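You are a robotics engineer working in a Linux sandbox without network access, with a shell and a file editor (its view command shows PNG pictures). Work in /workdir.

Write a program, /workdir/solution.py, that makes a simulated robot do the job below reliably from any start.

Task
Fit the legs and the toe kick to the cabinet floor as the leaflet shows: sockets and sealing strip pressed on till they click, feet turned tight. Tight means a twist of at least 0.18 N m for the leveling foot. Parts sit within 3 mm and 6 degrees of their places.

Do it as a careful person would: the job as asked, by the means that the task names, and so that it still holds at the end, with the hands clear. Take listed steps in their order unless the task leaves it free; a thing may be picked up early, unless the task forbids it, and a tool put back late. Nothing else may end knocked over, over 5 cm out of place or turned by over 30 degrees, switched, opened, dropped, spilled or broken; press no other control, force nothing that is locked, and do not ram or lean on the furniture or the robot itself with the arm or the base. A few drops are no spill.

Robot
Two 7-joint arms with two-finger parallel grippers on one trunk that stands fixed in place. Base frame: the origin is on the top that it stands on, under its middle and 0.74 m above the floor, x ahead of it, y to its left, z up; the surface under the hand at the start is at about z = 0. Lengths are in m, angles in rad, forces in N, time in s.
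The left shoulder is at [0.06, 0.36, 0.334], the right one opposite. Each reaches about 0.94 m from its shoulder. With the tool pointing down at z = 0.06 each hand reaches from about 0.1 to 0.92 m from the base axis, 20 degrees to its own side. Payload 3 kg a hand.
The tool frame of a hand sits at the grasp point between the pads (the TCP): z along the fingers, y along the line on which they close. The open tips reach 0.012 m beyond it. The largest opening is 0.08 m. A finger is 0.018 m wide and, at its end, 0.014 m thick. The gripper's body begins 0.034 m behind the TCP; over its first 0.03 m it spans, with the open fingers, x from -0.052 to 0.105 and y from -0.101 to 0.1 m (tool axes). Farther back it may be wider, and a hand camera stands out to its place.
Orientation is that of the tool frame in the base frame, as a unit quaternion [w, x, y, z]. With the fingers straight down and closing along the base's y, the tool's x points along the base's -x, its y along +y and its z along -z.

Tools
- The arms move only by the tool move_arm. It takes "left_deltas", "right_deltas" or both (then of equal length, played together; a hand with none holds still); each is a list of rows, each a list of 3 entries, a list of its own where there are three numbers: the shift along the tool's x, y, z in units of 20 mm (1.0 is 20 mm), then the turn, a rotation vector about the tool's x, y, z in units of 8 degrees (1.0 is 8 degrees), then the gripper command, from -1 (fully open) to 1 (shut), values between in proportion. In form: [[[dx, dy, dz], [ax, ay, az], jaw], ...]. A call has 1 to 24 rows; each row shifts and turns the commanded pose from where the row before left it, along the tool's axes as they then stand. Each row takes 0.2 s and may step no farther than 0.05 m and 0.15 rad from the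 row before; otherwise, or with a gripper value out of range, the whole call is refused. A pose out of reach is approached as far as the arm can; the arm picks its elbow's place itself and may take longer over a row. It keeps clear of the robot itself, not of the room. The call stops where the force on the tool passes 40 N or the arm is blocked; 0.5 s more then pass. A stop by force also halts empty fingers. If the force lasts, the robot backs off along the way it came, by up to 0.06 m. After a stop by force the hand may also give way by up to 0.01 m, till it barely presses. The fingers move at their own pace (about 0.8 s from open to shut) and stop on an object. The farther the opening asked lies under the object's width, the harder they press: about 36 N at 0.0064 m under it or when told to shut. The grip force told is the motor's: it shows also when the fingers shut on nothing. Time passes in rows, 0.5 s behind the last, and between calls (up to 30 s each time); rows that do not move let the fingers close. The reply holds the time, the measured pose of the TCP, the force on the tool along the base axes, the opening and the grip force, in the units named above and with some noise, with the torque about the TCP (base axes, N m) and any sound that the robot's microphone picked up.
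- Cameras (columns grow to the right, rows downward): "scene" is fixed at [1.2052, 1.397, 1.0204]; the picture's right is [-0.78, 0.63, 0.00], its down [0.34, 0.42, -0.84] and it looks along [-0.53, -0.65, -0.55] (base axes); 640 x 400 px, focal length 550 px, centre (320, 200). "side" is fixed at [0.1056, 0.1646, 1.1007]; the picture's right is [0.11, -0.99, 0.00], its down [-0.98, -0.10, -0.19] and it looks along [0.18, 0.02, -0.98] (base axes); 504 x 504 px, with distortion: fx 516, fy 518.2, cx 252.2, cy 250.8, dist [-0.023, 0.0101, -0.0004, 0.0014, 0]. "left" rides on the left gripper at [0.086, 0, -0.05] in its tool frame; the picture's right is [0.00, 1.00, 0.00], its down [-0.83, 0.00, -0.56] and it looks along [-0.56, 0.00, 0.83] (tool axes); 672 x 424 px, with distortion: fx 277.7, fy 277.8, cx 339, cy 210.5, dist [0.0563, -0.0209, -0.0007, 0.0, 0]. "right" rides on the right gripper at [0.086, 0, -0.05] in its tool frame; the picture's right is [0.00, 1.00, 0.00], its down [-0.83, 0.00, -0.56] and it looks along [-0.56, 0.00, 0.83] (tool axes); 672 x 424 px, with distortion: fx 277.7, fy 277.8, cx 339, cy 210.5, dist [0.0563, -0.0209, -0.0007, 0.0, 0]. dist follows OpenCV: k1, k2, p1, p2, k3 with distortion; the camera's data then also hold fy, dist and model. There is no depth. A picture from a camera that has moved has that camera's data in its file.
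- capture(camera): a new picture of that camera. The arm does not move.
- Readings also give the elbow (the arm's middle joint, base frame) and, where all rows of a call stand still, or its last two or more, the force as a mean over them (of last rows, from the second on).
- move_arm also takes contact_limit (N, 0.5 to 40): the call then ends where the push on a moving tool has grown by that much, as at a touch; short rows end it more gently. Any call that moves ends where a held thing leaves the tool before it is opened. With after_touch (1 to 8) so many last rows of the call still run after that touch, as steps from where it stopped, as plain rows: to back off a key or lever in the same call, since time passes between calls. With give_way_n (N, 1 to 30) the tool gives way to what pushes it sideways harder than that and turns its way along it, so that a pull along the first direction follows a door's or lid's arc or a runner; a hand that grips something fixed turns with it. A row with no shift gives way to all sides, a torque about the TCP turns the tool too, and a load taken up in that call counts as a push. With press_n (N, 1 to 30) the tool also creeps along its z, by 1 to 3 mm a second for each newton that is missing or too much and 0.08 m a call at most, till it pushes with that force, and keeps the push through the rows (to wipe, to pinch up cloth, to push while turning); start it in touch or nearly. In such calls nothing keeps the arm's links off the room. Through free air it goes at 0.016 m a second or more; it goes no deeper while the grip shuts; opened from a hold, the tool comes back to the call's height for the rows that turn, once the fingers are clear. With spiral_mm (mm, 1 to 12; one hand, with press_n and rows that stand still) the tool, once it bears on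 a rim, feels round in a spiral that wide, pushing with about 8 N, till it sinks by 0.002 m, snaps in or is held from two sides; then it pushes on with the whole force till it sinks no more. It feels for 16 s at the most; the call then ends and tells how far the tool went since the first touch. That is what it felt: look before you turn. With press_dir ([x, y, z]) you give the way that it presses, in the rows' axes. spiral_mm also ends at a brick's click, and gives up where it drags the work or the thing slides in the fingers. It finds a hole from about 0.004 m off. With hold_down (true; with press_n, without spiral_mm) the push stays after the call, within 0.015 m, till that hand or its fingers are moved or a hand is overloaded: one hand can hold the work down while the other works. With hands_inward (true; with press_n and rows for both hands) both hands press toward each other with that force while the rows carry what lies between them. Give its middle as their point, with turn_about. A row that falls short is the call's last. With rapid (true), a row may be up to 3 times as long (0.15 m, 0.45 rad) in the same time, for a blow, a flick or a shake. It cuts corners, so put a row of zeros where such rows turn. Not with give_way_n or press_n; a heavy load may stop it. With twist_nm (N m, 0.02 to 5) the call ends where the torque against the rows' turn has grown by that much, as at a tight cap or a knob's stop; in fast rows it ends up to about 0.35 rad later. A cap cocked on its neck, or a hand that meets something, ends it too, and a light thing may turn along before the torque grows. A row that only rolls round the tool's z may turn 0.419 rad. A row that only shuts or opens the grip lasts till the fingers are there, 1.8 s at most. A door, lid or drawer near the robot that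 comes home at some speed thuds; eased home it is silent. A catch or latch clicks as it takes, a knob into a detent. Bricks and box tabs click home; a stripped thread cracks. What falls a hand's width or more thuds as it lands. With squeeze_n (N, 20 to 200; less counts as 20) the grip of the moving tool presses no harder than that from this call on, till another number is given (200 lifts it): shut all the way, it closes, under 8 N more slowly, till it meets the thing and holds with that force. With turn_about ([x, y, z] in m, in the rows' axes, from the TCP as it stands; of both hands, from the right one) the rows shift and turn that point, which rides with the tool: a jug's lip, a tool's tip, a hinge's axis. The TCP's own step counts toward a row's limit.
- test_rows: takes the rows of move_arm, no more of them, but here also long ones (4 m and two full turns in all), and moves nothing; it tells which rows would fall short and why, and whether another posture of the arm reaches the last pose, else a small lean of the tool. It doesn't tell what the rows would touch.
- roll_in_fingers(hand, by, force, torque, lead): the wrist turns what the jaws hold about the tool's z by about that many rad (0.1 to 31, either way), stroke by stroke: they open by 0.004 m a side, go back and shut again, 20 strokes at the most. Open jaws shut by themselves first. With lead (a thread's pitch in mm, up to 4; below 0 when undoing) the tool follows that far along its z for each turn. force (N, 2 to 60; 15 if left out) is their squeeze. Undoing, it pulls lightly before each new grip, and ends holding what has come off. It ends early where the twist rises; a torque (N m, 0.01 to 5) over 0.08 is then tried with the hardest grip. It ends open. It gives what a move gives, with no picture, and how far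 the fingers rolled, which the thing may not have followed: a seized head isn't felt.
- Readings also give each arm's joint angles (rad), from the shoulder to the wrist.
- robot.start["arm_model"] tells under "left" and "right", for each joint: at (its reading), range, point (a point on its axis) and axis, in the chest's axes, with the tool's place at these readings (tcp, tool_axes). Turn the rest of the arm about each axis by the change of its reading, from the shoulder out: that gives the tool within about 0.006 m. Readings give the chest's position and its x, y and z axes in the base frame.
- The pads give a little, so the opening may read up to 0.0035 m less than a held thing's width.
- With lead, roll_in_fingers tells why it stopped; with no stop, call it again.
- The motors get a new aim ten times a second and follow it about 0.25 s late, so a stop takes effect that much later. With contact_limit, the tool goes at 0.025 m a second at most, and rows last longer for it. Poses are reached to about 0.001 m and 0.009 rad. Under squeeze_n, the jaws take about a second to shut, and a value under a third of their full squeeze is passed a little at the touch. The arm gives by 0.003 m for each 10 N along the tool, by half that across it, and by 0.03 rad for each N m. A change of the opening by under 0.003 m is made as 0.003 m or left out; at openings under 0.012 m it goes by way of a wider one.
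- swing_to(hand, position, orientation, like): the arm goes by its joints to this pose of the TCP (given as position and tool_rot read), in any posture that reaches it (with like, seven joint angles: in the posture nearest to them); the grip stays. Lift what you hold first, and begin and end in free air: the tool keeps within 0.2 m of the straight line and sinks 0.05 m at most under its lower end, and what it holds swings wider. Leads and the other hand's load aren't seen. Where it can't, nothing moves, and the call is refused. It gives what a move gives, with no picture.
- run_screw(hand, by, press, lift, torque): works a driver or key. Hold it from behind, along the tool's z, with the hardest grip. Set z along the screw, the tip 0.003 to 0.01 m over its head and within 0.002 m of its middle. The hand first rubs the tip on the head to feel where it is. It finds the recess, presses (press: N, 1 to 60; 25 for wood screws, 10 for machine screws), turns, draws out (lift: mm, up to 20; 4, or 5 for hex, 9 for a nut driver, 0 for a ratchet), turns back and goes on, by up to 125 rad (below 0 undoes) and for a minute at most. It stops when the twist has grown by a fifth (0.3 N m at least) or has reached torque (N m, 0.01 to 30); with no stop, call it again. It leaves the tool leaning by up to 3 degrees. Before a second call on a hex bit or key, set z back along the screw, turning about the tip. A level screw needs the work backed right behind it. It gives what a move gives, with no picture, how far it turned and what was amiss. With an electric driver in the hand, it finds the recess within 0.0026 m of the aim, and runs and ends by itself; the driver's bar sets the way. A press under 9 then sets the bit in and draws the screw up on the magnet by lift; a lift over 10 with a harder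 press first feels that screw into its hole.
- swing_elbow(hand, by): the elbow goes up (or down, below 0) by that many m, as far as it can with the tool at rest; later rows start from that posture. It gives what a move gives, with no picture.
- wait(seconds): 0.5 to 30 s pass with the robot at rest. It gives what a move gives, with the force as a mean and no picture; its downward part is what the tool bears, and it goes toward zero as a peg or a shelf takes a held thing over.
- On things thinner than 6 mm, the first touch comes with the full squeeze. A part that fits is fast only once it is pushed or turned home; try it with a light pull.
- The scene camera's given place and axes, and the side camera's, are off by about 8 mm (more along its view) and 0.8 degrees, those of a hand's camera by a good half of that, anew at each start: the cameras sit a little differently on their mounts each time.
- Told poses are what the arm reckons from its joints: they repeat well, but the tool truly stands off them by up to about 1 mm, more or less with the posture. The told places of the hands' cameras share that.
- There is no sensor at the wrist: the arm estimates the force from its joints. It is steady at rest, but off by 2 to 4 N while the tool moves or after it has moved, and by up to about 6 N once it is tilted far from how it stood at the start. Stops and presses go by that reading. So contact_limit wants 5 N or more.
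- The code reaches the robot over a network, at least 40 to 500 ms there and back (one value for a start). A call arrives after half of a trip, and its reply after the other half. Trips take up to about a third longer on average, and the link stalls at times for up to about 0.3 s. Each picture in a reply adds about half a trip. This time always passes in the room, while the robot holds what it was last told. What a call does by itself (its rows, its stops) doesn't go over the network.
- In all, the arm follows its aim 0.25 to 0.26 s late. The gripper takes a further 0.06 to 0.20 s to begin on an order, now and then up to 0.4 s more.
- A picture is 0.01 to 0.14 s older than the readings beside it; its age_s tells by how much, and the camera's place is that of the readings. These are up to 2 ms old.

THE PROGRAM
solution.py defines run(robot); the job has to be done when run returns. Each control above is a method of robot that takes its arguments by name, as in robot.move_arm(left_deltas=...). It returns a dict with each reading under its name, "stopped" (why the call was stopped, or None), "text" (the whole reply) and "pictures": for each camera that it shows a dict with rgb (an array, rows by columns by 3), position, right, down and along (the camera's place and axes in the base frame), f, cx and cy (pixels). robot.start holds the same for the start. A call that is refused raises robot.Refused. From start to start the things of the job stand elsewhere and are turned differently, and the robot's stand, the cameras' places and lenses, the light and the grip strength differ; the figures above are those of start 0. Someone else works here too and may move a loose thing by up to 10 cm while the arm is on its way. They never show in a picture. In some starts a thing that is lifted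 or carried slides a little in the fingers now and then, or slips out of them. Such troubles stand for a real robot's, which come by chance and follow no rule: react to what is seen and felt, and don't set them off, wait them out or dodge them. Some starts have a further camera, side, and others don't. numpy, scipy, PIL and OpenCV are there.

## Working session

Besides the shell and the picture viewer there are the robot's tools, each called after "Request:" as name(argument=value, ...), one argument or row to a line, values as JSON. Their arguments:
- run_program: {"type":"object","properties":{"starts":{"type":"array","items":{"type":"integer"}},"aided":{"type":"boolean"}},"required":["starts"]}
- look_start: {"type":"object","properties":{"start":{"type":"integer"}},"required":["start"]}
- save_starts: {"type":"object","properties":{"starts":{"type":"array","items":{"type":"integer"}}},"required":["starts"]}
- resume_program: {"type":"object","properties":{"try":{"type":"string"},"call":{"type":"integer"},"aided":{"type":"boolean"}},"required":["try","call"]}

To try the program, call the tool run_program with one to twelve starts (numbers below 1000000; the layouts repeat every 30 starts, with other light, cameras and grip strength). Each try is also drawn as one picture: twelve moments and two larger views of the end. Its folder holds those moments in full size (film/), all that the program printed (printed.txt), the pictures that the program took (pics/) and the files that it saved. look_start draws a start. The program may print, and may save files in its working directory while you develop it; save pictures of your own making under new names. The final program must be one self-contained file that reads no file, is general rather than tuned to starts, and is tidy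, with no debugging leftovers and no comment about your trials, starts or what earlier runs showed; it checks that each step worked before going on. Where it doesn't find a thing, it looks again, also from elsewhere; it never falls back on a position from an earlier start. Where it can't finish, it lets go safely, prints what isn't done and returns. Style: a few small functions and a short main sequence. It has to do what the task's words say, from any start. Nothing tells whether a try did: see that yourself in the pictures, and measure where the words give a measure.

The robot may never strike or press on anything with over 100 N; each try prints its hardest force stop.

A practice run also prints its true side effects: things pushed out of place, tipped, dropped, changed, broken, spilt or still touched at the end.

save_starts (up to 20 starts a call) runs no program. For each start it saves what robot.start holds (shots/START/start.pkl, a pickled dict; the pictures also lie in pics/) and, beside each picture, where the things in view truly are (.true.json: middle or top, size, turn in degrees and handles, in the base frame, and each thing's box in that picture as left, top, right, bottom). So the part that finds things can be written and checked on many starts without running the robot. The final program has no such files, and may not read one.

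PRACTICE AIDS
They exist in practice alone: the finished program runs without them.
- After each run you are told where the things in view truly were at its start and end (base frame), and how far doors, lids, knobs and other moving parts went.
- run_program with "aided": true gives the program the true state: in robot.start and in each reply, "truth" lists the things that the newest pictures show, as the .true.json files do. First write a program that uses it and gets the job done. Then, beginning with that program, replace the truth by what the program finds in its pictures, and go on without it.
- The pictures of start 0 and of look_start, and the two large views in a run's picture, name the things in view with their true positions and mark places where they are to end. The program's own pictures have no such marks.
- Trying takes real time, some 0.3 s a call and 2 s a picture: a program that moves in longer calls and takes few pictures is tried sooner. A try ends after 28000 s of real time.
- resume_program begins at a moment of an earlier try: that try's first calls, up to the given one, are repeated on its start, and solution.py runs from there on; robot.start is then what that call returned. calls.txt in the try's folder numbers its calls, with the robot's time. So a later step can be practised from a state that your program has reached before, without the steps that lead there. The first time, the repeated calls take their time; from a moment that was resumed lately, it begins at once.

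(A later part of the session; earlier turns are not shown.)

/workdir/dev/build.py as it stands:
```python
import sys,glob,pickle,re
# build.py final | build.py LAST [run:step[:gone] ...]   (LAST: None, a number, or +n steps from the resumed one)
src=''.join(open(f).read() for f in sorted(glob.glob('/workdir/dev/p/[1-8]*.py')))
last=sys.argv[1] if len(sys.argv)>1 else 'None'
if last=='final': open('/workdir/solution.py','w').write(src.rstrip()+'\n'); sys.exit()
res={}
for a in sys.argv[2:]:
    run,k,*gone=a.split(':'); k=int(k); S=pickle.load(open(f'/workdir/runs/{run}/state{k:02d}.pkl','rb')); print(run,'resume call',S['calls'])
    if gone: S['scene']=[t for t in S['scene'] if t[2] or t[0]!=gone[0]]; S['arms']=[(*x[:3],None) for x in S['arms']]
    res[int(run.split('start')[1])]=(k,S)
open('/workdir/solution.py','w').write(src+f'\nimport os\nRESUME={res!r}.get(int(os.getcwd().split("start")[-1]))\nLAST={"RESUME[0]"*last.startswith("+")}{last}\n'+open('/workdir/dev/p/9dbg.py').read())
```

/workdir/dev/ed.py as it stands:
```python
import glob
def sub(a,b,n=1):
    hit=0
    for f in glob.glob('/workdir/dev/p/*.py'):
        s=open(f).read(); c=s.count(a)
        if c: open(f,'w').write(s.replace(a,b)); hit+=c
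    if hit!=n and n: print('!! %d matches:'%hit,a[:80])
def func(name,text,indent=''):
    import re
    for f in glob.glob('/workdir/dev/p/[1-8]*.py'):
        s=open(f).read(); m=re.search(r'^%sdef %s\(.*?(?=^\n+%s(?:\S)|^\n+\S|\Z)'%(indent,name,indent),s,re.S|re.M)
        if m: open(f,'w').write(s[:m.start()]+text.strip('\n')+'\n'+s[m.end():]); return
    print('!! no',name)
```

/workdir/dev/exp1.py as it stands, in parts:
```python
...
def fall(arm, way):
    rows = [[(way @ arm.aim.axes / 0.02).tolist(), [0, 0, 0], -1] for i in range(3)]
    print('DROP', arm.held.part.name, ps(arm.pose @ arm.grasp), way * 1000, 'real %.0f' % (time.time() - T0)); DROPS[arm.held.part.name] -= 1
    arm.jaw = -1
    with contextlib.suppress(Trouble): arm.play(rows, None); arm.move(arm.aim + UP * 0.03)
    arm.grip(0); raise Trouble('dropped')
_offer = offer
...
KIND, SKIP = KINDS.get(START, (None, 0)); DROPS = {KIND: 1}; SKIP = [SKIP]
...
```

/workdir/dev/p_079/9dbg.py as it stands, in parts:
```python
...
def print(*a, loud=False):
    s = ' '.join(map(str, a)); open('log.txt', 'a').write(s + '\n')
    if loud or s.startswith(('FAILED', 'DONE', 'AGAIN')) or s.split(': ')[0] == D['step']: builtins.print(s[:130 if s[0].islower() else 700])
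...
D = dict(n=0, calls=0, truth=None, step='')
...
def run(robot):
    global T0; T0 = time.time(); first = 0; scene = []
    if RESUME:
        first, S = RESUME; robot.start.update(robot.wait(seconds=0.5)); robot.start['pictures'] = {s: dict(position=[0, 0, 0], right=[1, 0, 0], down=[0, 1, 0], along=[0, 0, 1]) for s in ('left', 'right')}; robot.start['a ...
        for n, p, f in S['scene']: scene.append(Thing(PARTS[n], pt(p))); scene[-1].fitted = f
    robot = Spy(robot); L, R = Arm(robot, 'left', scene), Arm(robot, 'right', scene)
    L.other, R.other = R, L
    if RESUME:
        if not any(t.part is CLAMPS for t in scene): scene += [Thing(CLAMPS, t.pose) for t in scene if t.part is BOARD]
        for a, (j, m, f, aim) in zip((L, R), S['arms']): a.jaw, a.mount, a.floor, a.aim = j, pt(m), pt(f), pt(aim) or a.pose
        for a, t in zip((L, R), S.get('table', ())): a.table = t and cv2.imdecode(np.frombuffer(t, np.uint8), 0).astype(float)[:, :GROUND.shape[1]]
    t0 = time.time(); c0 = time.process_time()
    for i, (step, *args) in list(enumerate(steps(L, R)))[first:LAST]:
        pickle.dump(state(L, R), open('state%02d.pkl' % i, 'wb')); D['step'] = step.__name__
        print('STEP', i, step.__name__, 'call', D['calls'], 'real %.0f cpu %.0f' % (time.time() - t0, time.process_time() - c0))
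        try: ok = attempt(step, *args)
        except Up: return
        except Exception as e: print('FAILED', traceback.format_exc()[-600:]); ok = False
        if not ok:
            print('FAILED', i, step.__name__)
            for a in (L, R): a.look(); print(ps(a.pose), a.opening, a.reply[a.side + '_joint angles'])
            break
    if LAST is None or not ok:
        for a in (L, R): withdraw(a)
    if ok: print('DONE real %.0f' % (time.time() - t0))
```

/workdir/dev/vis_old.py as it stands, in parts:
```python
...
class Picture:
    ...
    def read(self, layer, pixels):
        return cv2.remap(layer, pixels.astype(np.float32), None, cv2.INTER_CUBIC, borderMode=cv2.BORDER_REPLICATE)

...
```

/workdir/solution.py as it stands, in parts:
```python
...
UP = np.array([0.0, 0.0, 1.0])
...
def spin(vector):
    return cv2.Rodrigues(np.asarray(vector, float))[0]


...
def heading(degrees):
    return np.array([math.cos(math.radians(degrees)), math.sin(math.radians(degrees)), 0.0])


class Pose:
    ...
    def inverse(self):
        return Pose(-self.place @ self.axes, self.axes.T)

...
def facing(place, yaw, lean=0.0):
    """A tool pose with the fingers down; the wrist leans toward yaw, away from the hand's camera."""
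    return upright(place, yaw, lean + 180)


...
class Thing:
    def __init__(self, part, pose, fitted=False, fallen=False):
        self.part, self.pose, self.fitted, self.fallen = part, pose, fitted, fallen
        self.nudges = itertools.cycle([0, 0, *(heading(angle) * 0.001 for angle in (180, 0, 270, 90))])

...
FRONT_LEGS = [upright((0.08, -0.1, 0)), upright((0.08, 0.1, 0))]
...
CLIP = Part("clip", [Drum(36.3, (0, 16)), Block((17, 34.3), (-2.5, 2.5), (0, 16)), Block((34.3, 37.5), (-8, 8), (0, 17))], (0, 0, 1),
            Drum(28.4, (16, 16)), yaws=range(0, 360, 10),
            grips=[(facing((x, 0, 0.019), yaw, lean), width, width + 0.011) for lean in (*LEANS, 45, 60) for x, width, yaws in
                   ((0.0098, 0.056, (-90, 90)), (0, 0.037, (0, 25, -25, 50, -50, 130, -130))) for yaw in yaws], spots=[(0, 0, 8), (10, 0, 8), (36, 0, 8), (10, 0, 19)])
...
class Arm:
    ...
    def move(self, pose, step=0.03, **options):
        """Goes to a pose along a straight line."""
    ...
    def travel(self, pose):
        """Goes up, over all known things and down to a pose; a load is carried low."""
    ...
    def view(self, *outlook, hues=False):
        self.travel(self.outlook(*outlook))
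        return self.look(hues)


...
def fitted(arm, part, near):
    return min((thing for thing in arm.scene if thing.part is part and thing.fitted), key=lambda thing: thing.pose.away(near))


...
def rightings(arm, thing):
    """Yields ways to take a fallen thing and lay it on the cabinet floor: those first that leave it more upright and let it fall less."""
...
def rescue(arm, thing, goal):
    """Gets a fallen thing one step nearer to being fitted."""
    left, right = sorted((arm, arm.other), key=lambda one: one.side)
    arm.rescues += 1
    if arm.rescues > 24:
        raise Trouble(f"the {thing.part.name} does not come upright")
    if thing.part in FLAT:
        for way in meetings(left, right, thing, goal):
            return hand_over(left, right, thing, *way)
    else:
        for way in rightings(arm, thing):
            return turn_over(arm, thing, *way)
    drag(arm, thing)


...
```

```bash
cd /workdir/dev; cat > /tmp/e.py <<'E'
exec(open('/workdir/dev/ed.py').read())
sub("""        self.part, self.pose, self.fitted, self.fallen = part, pose, fitted, fallen
""","""        self.part, self.pose, self.fitted, self.fallen, self.tries = part, pose, fitted, fallen, itertools.count()
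""")
sub("""        for way in rightings(arm, thing):
""","""        for way in itertools.islice(rightings(arm, thing), 4 * next(thing.tries), None):
""")
sub('''"""Gets a fallen thing one step nearer to being fitted."""''','''"""Gets a fallen thing one step nearer to being fitted, in another way if it had to be put back."""''')
E
python3 /tmp/e.py; python3 build.py None; cat >> ../solution.py <<'E'
SEED=3; LIMIT=1400; LIFT=0.0
KINDS={20:('tube',1),50:('tube',0),22:('clip',0),52:('clip',0),21:('clip',0),25:('clip',0),26:('clip',0),27:('clip',0),29:('clip',0),23:('clip',0),28:('tube',0),24:('tube',1)}
E
cat exp1.py >> ../solution.py; cat >> ../solution.py <<'E'
def steps(L,R):
    return [(size_up,L),*((fit_socket,L,leg) for leg in FRONT_LEGS),*((fit_tube,L,leg) for leg in FRONT_LEGS),(fit_clip,L,FRONT_LEGS[0]),(peek,L)]
def peek(arm):
    arm.view((0.4,0.2,0.05),0.3,0,10); print('DONE',[(t['name'][-4:],t['centre'],t['tilt']) for t in D['truth'] if t['name'][-4:] in ('clip','tube') and t['centre'][1]<0.4])
if KIND=='clip':
    DROPS['clip']=2
    def offer(arm, goal, aside, target=None):
        if arm.held.part is CLIP and DROPS['clip']>0:
            l0=(arm.grasp.inverse().axes[2,0])
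            lean=-70 if abs(l0)>0.2 else 88
            arm.travel(facing((RND.uniform(0.29,0.36),RND.uniform(0.17,0.3),0.13),110+180*(lean<0),lean))
            arm.move(arm.aim@Pose((0,0,0),spin(UP*RND.uniform(-0.3,0.3)))+UP*-0.01)
            fall(arm, heading(-70)*RND.uniform(0.0,0.02))
        return _offer(arm, goal, aside, target)
E
sed -i 's/^        first = 0; scene/XX/' ../solution.py; python3 -c "
import ast;ast.parse(open('/workdir/solution.py').read())"
```

```text
(no output)
```

Request:
run_program(
  starts=[20,50,22,52,21,25,26,27,29,23,28,24],
  aided=true,
)

```text
start 20: the program ran to its end; ended at 447 s after 229 calls; force stops 0; side effects: none; picture: runs/081_start20/film.png
truly, at the start (base frame, m): leg tube middle [0.26, 0.54, 0.038], turned 0.0 degrees; leg tube middle [0.325, 0.54, 0.038], turned 0.0 degrees; leg tube middle [0.39, 0.54, 0.038], turned 0.0 degrees; leg tube middle [0.455, 0.54, 0.038], turned 0.0 degrees; toe kick clip middle [0.287, 0.597, 0.012], turned -89.0 degrees; toe kick clip middle [0.435, 0.611, 0.012], turned -58.0 degrees; toe kick middle [0.38, -0.146, 0.046], turned -180.0 degrees; vent grille middle [0.566, 0.562, 0.025], turned 33.0 degrees; leg socket middle [0.26, 0.46, 0.023], turned 0.0 degrees; leveling foot middle [0.255, -0.06, 0.022], turned 0.0 degrees; leg socket middle [0.325, 0.46, 0.023], turned 0.0 degrees; leveling foot middle [0.332, -0.06, 0.022], turned 0.0 degrees; leg socket middle [0.39, 0.46, 0.023], turned 0.0 degrees; leveling foot middle [0.409, -0.06, 0.022], turned 0.0 degrees; leg socket middle [0.455, 0.46, 0.023], turned 0.0 degrees; leveling foot middle [0.486, -0.06, 0.022], turned 0.0 degrees
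truly, at the end (base frame, m): leg tube middle [0.26, 0.54, 0.038], turned 0.0 degrees; leg tube middle [0.325, 0.54, 0.038], turned 0.0 degrees; leg tube middle [0.423, 0.295, 0.061], turned -22.0 degrees; leg tube middle [0.423, 0.095, 0.061], turned -97.0 degrees; toe kick clip middle [0.287, 0.597, 0.012], turned -89.0 degrees; toe kick clip middle [0.433, 0.094, 0.057], turned -91.0 degrees; toe kick middle [0.38, -0.146, 0.046], turned -180.0 degrees; vent grille middle [0.566, 0.562, 0.025], turned 33.0 degrees; leg socket middle [0.26, 0.46, 0.023], turned 0.0 degrees; leveling foot middle [0.255, -0.06, 0.022], turned 0.0 degrees; leg socket middle [0.325, 0.46, 0.023], turned 0.0 degrees; leveling foot middle [0.332, -0.06, 0.022], turned 0.0 degrees; leg socket middle [0.423, 0.295, 0.026], turned 105.0 degrees; leveling foot middle [0.409, -0.06, 0.022], turned 0.0 degrees; leg socket middle [0.423, 0.095, 0.026], turned -82.0 degrees; leveling foot middle [0.486, -0.06, 0.022], turned 0.0 degrees
fit_tube: dropped
DONE [('tube', [0.423, 0.295, 0.061], 0), ('tube', [0.423, 0.095, 0.061], 0), ('clip', [0.433, 0.094, 0.057], 0)]
DONE real 869

start 50: the program ran to its end; ended at 417 s after 216 calls; force stops 0; side effects: none; picture: runs/081_start50/film.png
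truly, at the start (base frame, m): leg tube middle [0.26, 0.54, 0.038], turned 0.0 degrees; leg tube middle [0.325, 0.54, 0.038], turned 0.0 degrees; leg tube middle [0.39, 0.54, 0.038], turned 0.0 degrees; leg tube middle [0.455, 0.54, 0.038], turned 0.0 degrees; toe kick clip middle [0.287, 0.597, 0.012], turned -89.0 degrees; toe kick clip middle [0.435, 0.611, 0.012], turned -58.0 degrees; toe kick middle [0.38, -0.146, 0.046], turned -180.0 degrees; vent grille middle [0.566, 0.562, 0.025], turned 33.0 degrees; leg socket middle [0.26, 0.46, 0.023], turned 0.0 degrees; leveling foot middle [0.255, -0.06, 0.022], turned 0.0 degrees; leg socket middle [0.325, 0.46, 0.023], turned 0.0 degrees; leveling foot middle [0.332, -0.06, 0.022], turned 0.0 degrees; leg socket middle [0.39, 0.46, 0.023], turned 0.0 degrees; leveling foot middle [0.409, -0.06, 0.022], turned 0.0 degrees; leg socket middle [0.455, 0.46, 0.023], turned 0.0 degrees; leveling foot middle [0.486, -0.06, 0.022], turned 0.0 degrees
truly, at the end (base frame, m): leg tube middle [0.26, 0.54, 0.038], turned 0.0 degrees; leg tube middle [0.325, 0.54, 0.038], turned 0.0 degrees; leg tube middle [0.423, 0.295, 0.061], turned -23.0 degrees; leg tube middle [0.423, 0.095, 0.061], turned -50.0 degrees; toe kick clip middle [0.287, 0.597, 0.012], turned -89.0 degrees; toe kick clip middle [0.433, 0.095, 0.057], turned -90.0 degrees; toe kick middle [0.38, -0.146, 0.046], turned -180.0 degrees; vent grille middle [0.566, 0.562, 0.025], turned 33.0 degrees; leg socket middle [0.26, 0.46, 0.023], turned 0.0 degrees; leveling foot middle [0.255, -0.06, 0.022], turned 0.0 degrees; leg socket middle [0.325, 0.46, 0.023], turned 0.0 degrees; leveling foot middle [0.332, -0.06, 0.022], turned 0.0 degrees; leg socket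 middle [0.423, 0.295, 0.026], turned -150.0 degrees; leveling foot middle [0.409, -0.06, 0.022], turned 0.0 degrees; leg socket middle [0.423, 0.095, 0.026], turned -6.0 degrees; leveling foot middle [0.486, -0.06, 0.022], turned 0.0 degrees
fit_tube: dropped
DONE [('tube', [0.423, 0.295, 0.061], 0), ('tube', [0.423, 0.095, 0.061], 0), ('clip', [0.433, 0.095, 0.057], 0)]
DONE real 789

start 22: the program ran to its end; ended at 673 s after 316 calls; force stops 0; side effects: none; picture: runs/081_start22/film.png
truly, at the start (base frame, m): leg tube middle [0.26, 0.54, 0.038], turned 0.0 degrees; leg tube middle [0.325, 0.54, 0.038], turned 0.0 degrees; leg tube middle [0.39, 0.54, 0.038], turned 0.0 degrees; leg tube middle [0.455, 0.54, 0.038], turned 0.0 degrees; toe kick clip middle [0.192, 0.611, 0.012], turned -126.0 degrees; toe kick clip middle [0.364, 0.611, 0.012], turned -121.0 degrees; toe kick middle [0.38, -0.146, 0.046], turned -180.0 degrees; vent grille middle [0.582, 0.528, 0.025], turned 27.0 degrees; leg socket middle [0.26, 0.46, 0.023], turned 0.0 degrees; leveling foot middle [0.255, -0.06, 0.022], turned 0.0 degrees; leg socket middle [0.325, 0.46, 0.023], turned 0.0 degrees; leveling foot middle [0.332, -0.06, 0.022], turned 0.0 degrees; leg socket middle [0.39, 0.46, 0.023], turned 0.0 degrees; leveling foot middle [0.409, -0.06, 0.022], turned 0.0 degrees; leg socket middle [0.455, 0.46, 0.023], turned 0.0 degrees; leveling foot middle [0.486, -0.06, 0.022], turned 0.0 degrees
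truly, at the end (base frame, m): leg tube middle [0.26, 0.54, 0.038], turned 0.0 degrees; leg tube middle [0.325, 0.54, 0.038], turned 0.0 degrees; leg tube middle [0.423, 0.295, 0.061], turned -135.0 degrees; leg tube middle [0.423, 0.095, 0.061], turned -172.0 degrees; toe kick clip middle [0.192, 0.611, 0.012], turned -126.0 degrees; toe kick clip middle [0.433, 0.094, 0.057], turned -91.0 degrees; toe kick middle [0.38, -0.146, 0.046], turned -180.0 degrees; vent grille middle [0.582, 0.528, 0.025], turned 27.0 degrees; leg socket middle [0.26, 0.46, 0.023], turned 0.0 degrees; leveling foot middle [0.255, -0.06, 0.022], turned 0.0 degrees; leg socket middle [0.325, 0.46, 0.023], turned 0.0 degrees; leveling foot middle [0.332, -0.06, 0.022], turned 0.0 degrees; leg socket middle [0.423, 0.295, 0.026], turned 91.0 degrees; leveling foot middle [0.409, -0.06, 0.022], turned 0.0 degrees; leg socket middle [0.423, 0.095, 0.026], turned 90.0 degrees; leveling foot middle [0.486, -0.06, 0.022], turned 0.0 degrees
fit_clip: the left arm stopped: out of reach
fit_clip: dropped
fit_clip: the left arm stopped: out of reach
fit_clip: the left arm stopped: out of reach
fit_clip: the left arm stopped: out of reach
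fit_clip: the left arm stopped: out of reach
fit_clip: dropped
DONE [('tube', [0.423, 0.295, 0.061], 0), ('tube', [0.423, 0.095, 0.061], 0), ('clip', [0.433, 0.094, 0.057], 0)]
DONE real 1182

start 52: the program ran to its end; ended at 801 s after 387 calls; force stops 0; side effects: none; picture: runs/081_start52/film.png
truly, at the start (base frame, m): leg tube middle [0.26, 0.54, 0.038], turned 0.0 degrees; leg tube middle [0.325, 0.54, 0.038], turned 0.0 degrees; leg tube middle [0.39, 0.54, 0.038], turned 0.0 degrees; leg tube middle [0.455, 0.54, 0.038], turned 0.0 degrees; toe kick clip middle [0.192, 0.611, 0.012], turned -126.0 degrees; toe kick clip middle [0.364, 0.611, 0.012], turned -121.0 degrees; toe kick middle [0.38, -0.146, 0.046], turned -180.0 degrees; vent grille middle [0.582, 0.528, 0.025], turned 27.0 degrees; leg socket middle [0.26, 0.46, 0.023], turned 0.0 degrees; leveling foot middle [0.255, -0.06, 0.022], turned 0.0 degrees; leg socket middle [0.325, 0.46, 0.023], turned 0.0 degrees; leveling foot middle [0.332, -0.06, 0.022], turned 0.0 degrees; leg socket middle [0.39, 0.46, 0.023], turned 0.0 degrees; leveling foot middle [0.409, -0.06, 0.022], turned 0.0 degrees; leg socket middle [0.455, 0.46, 0.023], turned 0.0 degrees; leveling foot middle [0.486, -0.06, 0.022], turned 0.0 degrees
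truly, at the end (base frame, m): leg tube middle [0.26, 0.54, 0.038], turned 0.0 degrees; leg tube middle [0.325, 0.54, 0.038], turned 0.0 degrees; leg tube middle [0.423, 0.295, 0.061], turned -45.0 degrees; leg tube middle [0.423, 0.095, 0.061], turned -15.0 degrees; toe kick clip middle [0.192, 0.611, 0.012], turned -126.0 degrees; toe kick clip middle [0.308, 0.195, 0.033], turned -98.0 degrees; toe kick middle [0.38, -0.146, 0.046], turned -180.0 degrees; vent grille middle [0.582, 0.528, 0.025], turned 27.0 degrees; leg socket middle [0.26, 0.46, 0.023], turned 0.0 degrees; leveling foot middle [0.255, -0.06, 0.022], turned 0.0 degrees; leg socket middle [0.325, 0.46, 0.023], turned 0.0 degrees; leveling foot middle [0.332, -0.06, 0.022], turned 0.0 degrees; leg socket middle [0.423, 0.295, 0.026], turned -52.0 degrees; leveling foot middle [0.409, -0.06, 0.022], turned 0.0 degrees; leg socket middle [0.423, 0.095, 0.026], turned 68.0 degrees; leveling foot middle [0.486, -0.06, 0.022], turned 0.0 degrees
fit_clip: the left arm stopped: out of reach
fit_clip: the left arm stopped: out of reach
fit_clip: dropped
fit_clip: the clip is no longer where it was
fit_clip: the left arm stopped: out of reach
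fit_clip: the left arm stopped: out of reach
fit_clip: the clip is no longer where it was
fit_clip: the left arm stopped: out of reach
fit_clip: the left arm stopped: out of reach
FAILED time is up

start 21: the program ran to its end; ended at 694 s after 362 calls; force stops 0; side effects: none; picture: runs/081_start21/film.png
truly, at the start (base frame, m): leg tube middle [0.26, 0.54, 0.038], turned 0.0 degrees; leg tube middle [0.325, 0.54, 0.038], turned 0.0 degrees; leg tube middle [0.39, 0.54, 0.038], turned 0.0 degrees; leg tube middle [0.455, 0.54, 0.038], turned 0.0 degrees; toe kick clip middle [0.243, 0.611, 0.012], turned -116.0 degrees; toe kick clip middle [0.445, 0.616, 0.012], turned -83.0 degrees; toe kick middle [0.38, -0.146, 0.046], turned -180.0 degrees; vent grille middle [0.563, 0.61, 0.025], turned -20.0 degrees; leg socket middle [0.26, 0.46, 0.023], turned 0.0 degrees; leveling foot middle [0.255, -0.06, 0.022], turned 0.0 degrees; leg socket middle [0.325, 0.46, 0.023], turned 0.0 degrees; leveling foot middle [0.332, -0.06, 0.022], turned 0.0 degrees; leg socket middle [0.39, 0.46, 0.023], turned 0.0 degrees; leveling foot middle [0.409, -0.06, 0.022], turned 0.0 degrees; leg socket middle [0.455, 0.46, 0.023], turned 0.0 degrees; leveling foot middle [0.486, -0.06, 0.022], turned 0.0 degrees
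truly, at the end (base frame, m): leg tube middle [0.26, 0.54, 0.038], turned 0.0 degrees; leg tube middle [0.325, 0.54, 0.038], turned 0.0 degrees; leg tube middle [0.428, 0.289, 0.067], turned -46.0 degrees; leg tube middle [0.424, 0.095, 0.061], turned -30.0 degrees; toe kick clip middle [0.243, 0.611, 0.012], turned -116.0 degrees; toe kick clip middle [0.433, 0.095, 0.057], turned -90.0 degrees; toe kick middle [0.38, -0.146, 0.046], turned -180.0 degrees; vent grille middle [0.563, 0.61, 0.025], turned -20.0 degrees; leg socket middle [0.26, 0.46, 0.023], turned 0.0 degrees; leveling foot middle [0.255, -0.06, 0.022], turned 0.0 degrees; leg socket middle [0.325, 0.46, 0.023], turned 0.0 degrees; leveling foot middle [0.332, -0.06, 0.022], turned 0.0 degrees; leg socket middle [0.425, 0.293, 0.033], turned -9.0 degrees; leveling foot middle [0.409, -0.06, 0.022], turned 0.0 degrees; leg socket middle [0.423, 0.095, 0.026], turned 45.0 degrees; leveling foot middle [0.486, -0.06, 0.022], turned 0.0 degrees
fit_clip: dropped
fit_clip: the left arm stopped: out of reach
fit_clip: the left arm stopped: out of reach
fit_clip: the left arm stopped: out of reach
fit_clip: the left arm stopped: out of reach
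fit_clip: the left arm stopped: out of reach
fit_clip: dropped
DONE [('tube', [0.428, 0.289, 0.067], 9), ('tube', [0.424, 0.095, 0.061], 0), ('clip', [0.433, 0.095, 0.057], 0)]
DONE real 1185

start 25: the program ran to its end; ended at 854 s after 353 calls; force stops 0; side effects: plinth clip1 is still touched; picture: runs/081_start25/film.png
truly, at the start (base frame, m): leg tube middle [0.26, 0.54, 0.038], turned 0.0 degrees; leg tube middle [0.325, 0.54, 0.038], turned 0.0 degrees; leg tube middle [0.39, 0.54, 0.038], turned 0.0 degrees; leg tube middle [0.455, 0.54, 0.038], turned 0.0 degrees; toe kick clip middle [0.322, 0.6, 0.012], turned -84.0 degrees; toe kick clip middle [0.448, 0.613, 0.012], turned -60.0 degrees; toe kick middle [0.38, -0.146, 0.046], turned -180.0 degrees; vent grille middle [0.62, 0.531, 0.025], turned 0.0 degrees; leg socket middle [0.26, 0.46, 0.023], turned 0.0 degrees; leveling foot middle [0.255, -0.06, 0.022], turned 0.0 degrees; leg socket middle [0.325, 0.46, 0.023], turned 0.0 degrees; leveling foot middle [0.332, -0.06, 0.022], turned 0.0 degrees; leg socket middle [0.39, 0.46, 0.023], turned 0.0 degrees; leveling foot middle [0.409, -0.06, 0.022], turned 0.0 degrees; leg socket middle [0.455, 0.46, 0.023], turned 0.0 degrees; leveling foot middle [0.486, -0.06, 0.022], turned 0.0 degrees
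truly, at the end (base frame, m): leg tube middle [0.26, 0.54, 0.038], turned 0.0 degrees; leg tube middle [0.325, 0.54, 0.038], turned 0.0 degrees; leg tube middle [0.423, 0.295, 0.061], turned -143.0 degrees; leg tube middle [0.423, 0.095, 0.061], turned 0.0 degrees; toe kick clip middle [0.322, 0.6, 0.012], turned -84.0 degrees; toe kick clip middle [0.348, 0.241, 0.166], turned -136.0 degrees; toe kick middle [0.38, -0.146, 0.046], turned -180.0 degrees; vent grille middle [0.62, 0.531, 0.025], turned 0.0 degrees; leg socket middle [0.26, 0.46, 0.023], turned 0.0 degrees; leveling foot middle [0.255, -0.06, 0.022], turned 0.0 degrees; leg socket middle [0.325, 0.46, 0.023], turned 0.0 degrees; leveling foot middle [0.332, -0.06, 0.022], turned 0.0 degrees; leg socket middle [0.423, 0.295, 0.026], turned 105.0 degrees; leveling foot middle [0.409, -0.06, 0.022], turned 0.0 degrees; leg socket middle [0.423, 0.095, 0.026], turned 82.0 degrees; leveling foot middle [0.486, -0.06, 0.022], turned 0.0 degrees
fit_clip: the left arm stopped: out of reach
fit_clip: dropped
fit_clip: the left arm stopped: out of reach
fit_clip: the left arm stopped: out of reach
fit_clip: the clip is no longer where it was
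fit_clip: the left arm stopped: out of reach
fit_clip: the left arm stopped: out of reach
fit_clip: the left arm stopped: out of reach
fit_clip: the left arm stopped: out of reach
fit_clip: the left arm stopped: out of reach
FAILED 5 fit_clip
FAILED time is up

start 26: the program ran to its end; ended at 385 s after 237 calls; force stops 0; side effects: none; picture: runs/081_start26/film.png
truly, at the start (base frame, m): leg tube middle [0.26, 0.54, 0.038], turned 0.0 degrees; leg tube middle [0.325, 0.54, 0.038], turned 0.0 degrees; leg tube middle [0.39, 0.54, 0.038], turned 0.0 degrees; leg tube middle [0.455, 0.54, 0.038], turned 0.0 degrees; toe kick clip middle [0.236, 0.606, 0.012], turned -69.0 degrees; toe kick clip middle [0.393, 0.599, 0.012], turned -89.0 degrees; toe kick middle [0.38, -0.146, 0.046], turned -180.0 degrees; vent grille middle [0.626, 0.591, 0.025], turned 17.0 degrees; leg socket middle [0.26, 0.46, 0.023], turned 0.0 degrees; leveling foot middle [0.255, -0.06, 0.022], turned 0.0 degrees; leg socket middle [0.325, 0.46, 0.023], turned 0.0 degrees; leveling foot middle [0.332, -0.06, 0.022], turned 0.0 degrees; leg socket middle [0.39, 0.46, 0.023], turned 0.0 degrees; leveling foot middle [0.409, -0.06, 0.022], turned 0.0 degrees; leg socket middle [0.455, 0.46, 0.023], turned 0.0 degrees; leveling foot middle [0.486, -0.06, 0.022], turned 0.0 degrees
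truly, at the end (base frame, m): leg tube middle [0.26, 0.54, 0.038], turned 0.0 degrees; leg tube middle [0.325, 0.54, 0.038], turned 0.0 degrees; leg tube middle [0.423, 0.295, 0.061], turned 22.0 degrees; leg tube middle [0.424, 0.095, 0.061], turned -38.0 degrees; toe kick clip middle [0.236, 0.606, 0.012], turned -69.0 degrees; toe kick clip middle [0.395, 0.599, 0.012], turned -90.0 degrees; toe kick middle [0.38, -0.146, 0.046], turned -180.0 degrees; vent grille middle [0.626, 0.591, 0.025], turned 17.0 degrees; leg socket middle [0.26, 0.46, 0.023], turned 0.0 degrees; leveling foot middle [0.255, -0.06, 0.022], turned 0.0 degrees; leg socket middle [0.325, 0.46, 0.023], turned 0.0 degrees; leveling foot middle [0.332, -0.06, 0.022], turned 0.0 degrees; leg socket middle [0.423, 0.295, 0.026], turned 90.0 degrees; leveling foot middle [0.409, -0.06, 0.022], turned 0.0 degrees; leg socket middle [0.423, 0.095, 0.026], turned 45.0 degrees; leveling foot middle [0.486, -0.06, 0.022], turned 0.0 degrees
fit_clip: the left arm stopped: stopped in row 4 (left hand): the arm was blocked (arm near the robot's body); the commanded pose 
fit_clip: the left arm stopped: out of reach
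fit_clip: the left arm stopped: out of reach
fit_clip: the left arm stopped: out of reach
fit_clip: the left arm stopped: out of reach
fit_clip: the left arm stopped: out of reach
fit_clip: the left arm stopped: out of reach
fit_clip: the left arm stopped: out of reach
fit_clip: the left arm stopped: out of reach
fit_clip: the left arm stopped: out of reach
FAILED 5 fit_clip

start 27: the program ran to its end; ended at 778 s after 311 calls; force stops 0; side effects: none; picture: runs/081_start27/film.png
truly, at the start (base frame, m): leg tube middle [0.26, 0.54, 0.038], turned 0.0 degrees; leg tube middle [0.325, 0.54, 0.038], turned 0.0 degrees; leg tube middle [0.39, 0.54, 0.038], turned 0.0 degrees; leg tube middle [0.455, 0.54, 0.038], turned 0.0 degrees; toe kick clip middle [0.263, 0.604, 0.012], turned -79.0 degrees; toe kick clip middle [0.448, 0.598, 0.012], turned -67.0 degrees; toe kick middle [0.38, -0.146, 0.046], turned -180.0 degrees; vent grille middle [0.567, 0.587, 0.025], turned -8.0 degrees; leg socket middle [0.26, 0.46, 0.023], turned 0.0 degrees; leveling foot middle [0.255, -0.06, 0.022], turned 0.0 degrees; leg socket middle [0.325, 0.46, 0.023], turned 0.0 degrees; leveling foot middle [0.332, -0.06, 0.022], turned 0.0 degrees; leg socket middle [0.39, 0.46, 0.023], turned 0.0 degrees; leveling foot middle [0.409, -0.06, 0.022], turned 0.0 degrees; leg socket middle [0.455, 0.46, 0.023], turned 0.0 degrees; leveling foot middle [0.486, -0.06, 0.022], turned 0.0 degrees
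truly, at the end (base frame, m): leg tube middle [0.26, 0.54, 0.038], turned 0.0 degrees; leg tube middle [0.325, 0.54, 0.038], turned 0.0 degrees; leg tube middle [0.423, 0.295, 0.061], turned 23.0 degrees; leg tube middle [0.423, 0.095, 0.061], turned -37.0 degrees; toe kick clip middle [0.433, 0.094, 0.057], turned -90.0 degrees; toe kick clip middle [0.448, 0.598, 0.012], turned -67.0 degrees; toe kick middle [0.38, -0.146, 0.046], turned -180.0 degrees; vent grille middle [0.567, 0.587, 0.025], turned -8.0 degrees; leg socket middle [0.26, 0.46, 0.023], turned 0.0 degrees; leveling foot middle [0.255, -0.06, 0.022], turned 0.0 degrees; leg socket middle [0.325, 0.46, 0.023], turned 0.0 degrees; leveling foot middle [0.332, -0.06, 0.022], turned 0.0 degrees; leg socket middle [0.423, 0.295, 0.026], turned 91.0 degrees; leveling foot middle [0.409, -0.06, 0.022], turned 0.0 degrees; leg socket middle [0.423, 0.095, 0.026], turned 53.0 degrees; leveling foot middle [0.486, -0.06, 0.022], turned 0.0 degrees
fit_clip: the left arm stopped: out of reach
fit_clip: the left arm stopped: out of reach
fit_clip: the left arm stopped: out of reach
fit_clip: the left arm stopped: out of reach
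fit_clip: dropped
fit_clip: the left arm stopped: out of reach
fit_clip: the left arm stopped: out of reach
fit_clip: the left arm stopped: out of reach
fit_clip: dropped
DONE [('tube', [0.423, 0.295, 0.061], 0), ('tube', [0.423, 0.095, 0.061], 0), ('clip', [0.433, 0.094, 0.057], 0)]
DONE real 1255

start 29: the program ran to its end; ended at 760 s after 342 calls; force stops 0; side effects: none; picture: runs/081_start29/film.png
truly, at the start (base frame, m): leg tube middle [0.26, 0.54, 0.038], turned 0.0 degrees; leg tube middle [0.325, 0.54, 0.038], turned 0.0 degrees; leg tube middle [0.39, 0.54, 0.038], turned 0.0 degrees; leg tube middle [0.455, 0.54, 0.038], turned 0.0 degrees; toe kick clip middle [0.234, 0.627, 0.012], turned -91.0 degrees; toe kick clip middle [0.398, 0.614, 0.012], turned -81.0 degrees; toe kick middle [0.38, -0.146, 0.046], turned -180.0 degrees; vent grille middle [0.579, 0.54, 0.025], turned -10.0 degrees; leg socket middle [0.26, 0.46, 0.023], turned 0.0 degrees; leveling foot middle [0.255, -0.06, 0.022], turned 0.0 degrees; leg socket middle [0.325, 0.46, 0.023], turned 0.0 degrees; leveling foot middle [0.332, -0.06, 0.022], turned 0.0 degrees; leg socket middle [0.39, 0.46, 0.023], turned 0.0 degrees; leveling foot middle [0.409, -0.06, 0.022], turned 0.0 degrees; leg socket middle [0.455, 0.46, 0.023], turned 0.0 degrees; leveling foot middle [0.486, -0.06, 0.022], turned 0.0 degrees
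truly, at the end (base frame, m): leg tube middle [0.26, 0.54, 0.038], turned 0.0 degrees; leg tube middle [0.325, 0.54, 0.038], turned 0.0 degrees; leg tube middle [0.423, 0.295, 0.061], turned -60.0 degrees; leg tube middle [0.423, 0.095, 0.061], turned -44.0 degrees; toe kick clip middle [0.234, 0.627, 0.012], turned -91.0 degrees; toe kick clip middle [0.432, 0.094, 0.057], turned -90.0 degrees; toe kick middle [0.38, -0.146, 0.046], turned -180.0 degrees; vent grille middle [0.579, 0.54, 0.025], turned -10.0 degrees; leg socket middle [0.26, 0.46, 0.023], turned 0.0 degrees; leveling foot middle [0.255, -0.06, 0.022], turned 0.0 degrees; leg socket middle [0.325, 0.46, 0.023], turned 0.0 degrees; leveling foot middle [0.332, -0.06, 0.022], turned 0.0 degrees; leg socket middle [0.423, 0.295, 0.026], turned -29.0 degrees; leveling foot middle [0.409, -0.06, 0.022], turned 0.0 degrees; leg socket middle [0.423, 0.095, 0.026], turned -5.0 degrees; leveling foot middle [0.486, -0.06, 0.022], turned 0.0 degrees
fit_clip: the left arm stopped: stopped in row 5 (left hand): the arm was blocked (arm near the robot's body); the commanded pose 
fit_clip: the left arm stopped: out of reach
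fit_clip: the left arm stopped: out of reach
fit_clip: the left arm stopped: out of reach
fit_clip: dropped
fit_clip: the left arm stopped: out of reach
fit_clip: dropped
DONE [('tube', [0.423, 0.295, 0.061], 0), ('tube', [0.423, 0.095, 0.061], 0), ('clip', [0.432, 0.094, 0.057], 0)]
DONE real 1269

start 23: the program ran to its end; ended at 764 s after 396 calls; force stops 0; side effects: none; picture: runs/081_start23/film.png
truly, at the start (base frame, m): leg tube middle [0.26, 0.54, 0.038], turned 0.0 degrees; leg tube middle [0.325, 0.54, 0.038], turned 0.0 degrees; leg tube middle [0.39, 0.54, 0.038], turned 0.0 degrees; leg tube middle [0.455, 0.54, 0.038], turned 0.0 degrees; toe kick clip middle [0.24, 0.635, 0.012], turned -92.0 degrees; toe kick clip middle [0.319, 0.63, 0.012], turned -86.0 degrees; toe kick middle [0.38, -0.146, 0.046], turned -180.0 degrees; vent grille middle [0.601, 0.548, 0.025], turned 18.0 degrees; leg socket middle [0.26, 0.46, 0.023], turned 0.0 degrees; leveling foot middle [0.255, -0.06, 0.022], turned 0.0 degrees; leg socket middle [0.325, 0.46, 0.023], turned 0.0 degrees; leveling foot middle [0.332, -0.06, 0.022], turned 0.0 degrees; leg socket middle [0.39, 0.46, 0.023], turned 0.0 degrees; leveling foot middle [0.409, -0.06, 0.022], turned 0.0 degrees; leg socket middle [0.455, 0.46, 0.023], turned 0.0 degrees; leveling foot middle [0.486, -0.06, 0.022], turned 0.0 degrees
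truly, at the end (base frame, m): leg tube middle [0.26, 0.54, 0.038], turned 0.0 degrees; leg tube middle [0.325, 0.54, 0.038], turned 0.0 degrees; leg tube middle [0.423, 0.295, 0.061], turned -38.0 degrees; leg tube middle [0.423, 0.095, 0.061], turned -60.0 degrees; toe kick clip middle [0.24, 0.635, 0.012], turned -92.0 degrees; toe kick clip middle [0.47, 0.249, 0.03], turned 104.0 degrees; toe kick middle [0.38, -0.146, 0.046], turned -180.0 degrees; vent grille middle [0.601, 0.548, 0.025], turned 18.0 degrees; leg socket middle [0.26, 0.46, 0.023], turned 0.0 degrees; leveling foot middle [0.255, -0.06, 0.022], turned 0.0 degrees; leg socket middle [0.325, 0.46, 0.023], turned 0.0 degrees; leveling foot middle [0.332, -0.06, 0.022], turned 0.0 degrees; leg socket middle [0.423, 0.295, 0.026], turned 173.0 degrees; leveling foot middle [0.409, -0.06, 0.022], turned 0.0 degrees; leg socket middle [0.423, 0.095, 0.026], turned -165.0 degrees; leveling foot middle [0.486, -0.06, 0.022], turned 0.0 degrees
fit_clip: the left arm stopped: out of reach
fit_clip: the left arm stopped: out of reach
fit_clip: the left arm stopped: out of reach
fit_clip: the left arm stopped: out of reach
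fit_clip: dropped
fit_clip: the left arm stopped: out of reach
fit_clip: the left arm stopped: out of reach
fit_clip: the left arm stopped: out of reach
fit_clip: the left arm stopped: stopped (left hand): the held thing left the tool; the commanded pose is now the measured one
fit_clip: the left arm stopped: out of reach
FAILED 5 fit_clip

start 28: the program ran to its end; ended at 606 s after 260 calls; force stops 0; side effects: none; picture: runs/081_start28/film.png
truly, at the start (base frame, m): leg tube middle [0.26, 0.54, 0.038], turned 0.0 degrees; leg tube middle [0.325, 0.54, 0.038], turned 0.0 degrees; leg tube middle [0.39, 0.54, 0.038], turned 0.0 degrees; leg tube middle [0.455, 0.54, 0.038], turned 0.0 degrees; toe kick clip middle [0.197, 0.62, 0.012], turned -107.0 degrees; toe kick clip middle [0.409, 0.595, 0.012], turned -98.0 degrees; toe kick middle [0.38, -0.146, 0.046], turned -180.0 degrees; vent grille middle [0.586, 0.532, 0.025], turned -36.0 degrees; leg socket middle [0.26, 0.46, 0.023], turned 0.0 degrees; leveling foot middle [0.255, -0.06, 0.022], turned 0.0 degrees; leg socket middle [0.325, 0.46, 0.023], turned 0.0 degrees; leveling foot middle [0.332, -0.06, 0.022], turned 0.0 degrees; leg socket middle [0.39, 0.46, 0.023], turned 0.0 degrees; leveling foot middle [0.409, -0.06, 0.022], turned 0.0 degrees; leg socket middle [0.455, 0.46, 0.023], turned 0.0 degrees; leveling foot middle [0.486, -0.06, 0.022], turned 0.0 degrees
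truly, at the end (base frame, m): leg tube middle [0.26, 0.54, 0.038], turned 0.0 degrees; leg tube middle [0.325, 0.54, 0.038], turned 0.0 degrees; leg tube middle [0.423, 0.295, 0.061], turned -45.0 degrees; leg tube middle [0.423, 0.095, 0.061], turned -127.0 degrees; toe kick clip middle [0.197, 0.62, 0.012], turned -107.0 degrees; toe kick clip middle [0.433, 0.095, 0.057], turned -90.0 degrees; toe kick middle [0.38, -0.146, 0.046], turned -180.0 degrees; vent grille middle [0.586, 0.532, 0.025], turned -36.0 degrees; leg socket middle [0.26, 0.46, 0.023], turned 0.0 degrees; leveling foot middle [0.255, -0.06, 0.022], turned 0.0 degrees; leg socket middle [0.325, 0.46, 0.023], turned 0.0 degrees; leveling foot middle [0.332, -0.06, 0.022], turned 0.0 degrees; leg socket middle [0.423, 0.295, 0.026], turned -97.0 degrees; leveling foot middle [0.409, -0.06, 0.022], turned 0.0 degrees; leg socket middle [0.423, 0.095, 0.026], turned -3.0 degrees; leveling foot middle [0.486, -0.06, 0.022], turned 0.0 degrees
fit_tube: dropped
DONE [('tube', [0.423, 0.295, 0.061], 0), ('tube', [0.423, 0.095, 0.061], 0), ('clip', [0.433, 0.095, 0.057], 0)]
DONE real 1031

start 24: the program ran to its end; ended at 400 s after 190 calls; force stops 0; side effects: none; picture: runs/081_start24/film.png
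truly, at the start (base frame, m): leg tube middle [0.26, 0.54, 0.038], turned 0.0 degrees; leg tube middle [0.325, 0.54, 0.038], turned 0.0 degrees; leg tube middle [0.39, 0.54, 0.038], turned 0.0 degrees; leg tube middle [0.455, 0.54, 0.038], turned 0.0 degrees; toe kick clip middle [0.172, 0.492, 0.012], turned -95.0 degrees; toe kick clip middle [0.271, 0.607, 0.012], turned -116.0 degrees; toe kick middle [0.38, -0.146, 0.046], turned -180.0 degrees; vent grille middle [0.563, 0.634, 0.025], turned -7.0 degrees; leg socket middle [0.26, 0.46, 0.023], turned 0.0 degrees; leveling foot middle [0.255, -0.06, 0.022], turned 0.0 degrees; leg socket middle [0.325, 0.46, 0.023], turned 0.0 degrees; leveling foot middle [0.332, -0.06, 0.022], turned 0.0 degrees; leg socket middle [0.39, 0.46, 0.023], turned 0.0 degrees; leveling foot middle [0.409, -0.06, 0.022], turned 0.0 degrees; leg socket middle [0.455, 0.46, 0.023], turned 0.0 degrees; leveling foot middle [0.486, -0.06, 0.022], turned 0.0 degrees
truly, at the end (base frame, m): leg tube middle [0.26, 0.54, 0.038], turned 0.0 degrees; leg tube middle [0.325, 0.54, 0.038], turned 0.0 degrees; leg tube middle [0.423, 0.295, 0.061], turned 133.0 degrees; leg tube middle [0.423, 0.095, 0.061], turned -61.0 degrees; toe kick clip middle [0.172, 0.492, 0.012], turned -95.0 degrees; toe kick clip middle [0.432, 0.096, 0.057], turned -90.0 degrees; toe kick middle [0.38, -0.146, 0.046], turned -180.0 degrees; vent grille middle [0.563, 0.634, 0.025], turned -7.0 degrees; leg socket middle [0.26, 0.46, 0.023], turned 0.0 degrees; leveling foot middle [0.255, -0.06, 0.022], turned 0.0 degrees; leg socket middle [0.325, 0.46, 0.023], turned 0.0 degrees; leveling foot middle [0.332, -0.06, 0.022], turned 0.0 degrees; leg socket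 middle [0.423, 0.295, 0.026], turned 120.0 degrees; leveling foot middle [0.409, -0.06, 0.022], turned 0.0 degrees; leg socket middle [0.423, 0.095, 0.026], turned -165.0 degrees; leveling foot middle [0.486, -0.06, 0.022], turned 0.0 degrees
fit_tube: dropped
DONE [('tube', [0.423, 0.295, 0.061], 0), ('tube', [0.423, 0.095, 0.061], 0), ('clip', [0.432, 0.096, 0.057], 0)]
DONE real 801
```

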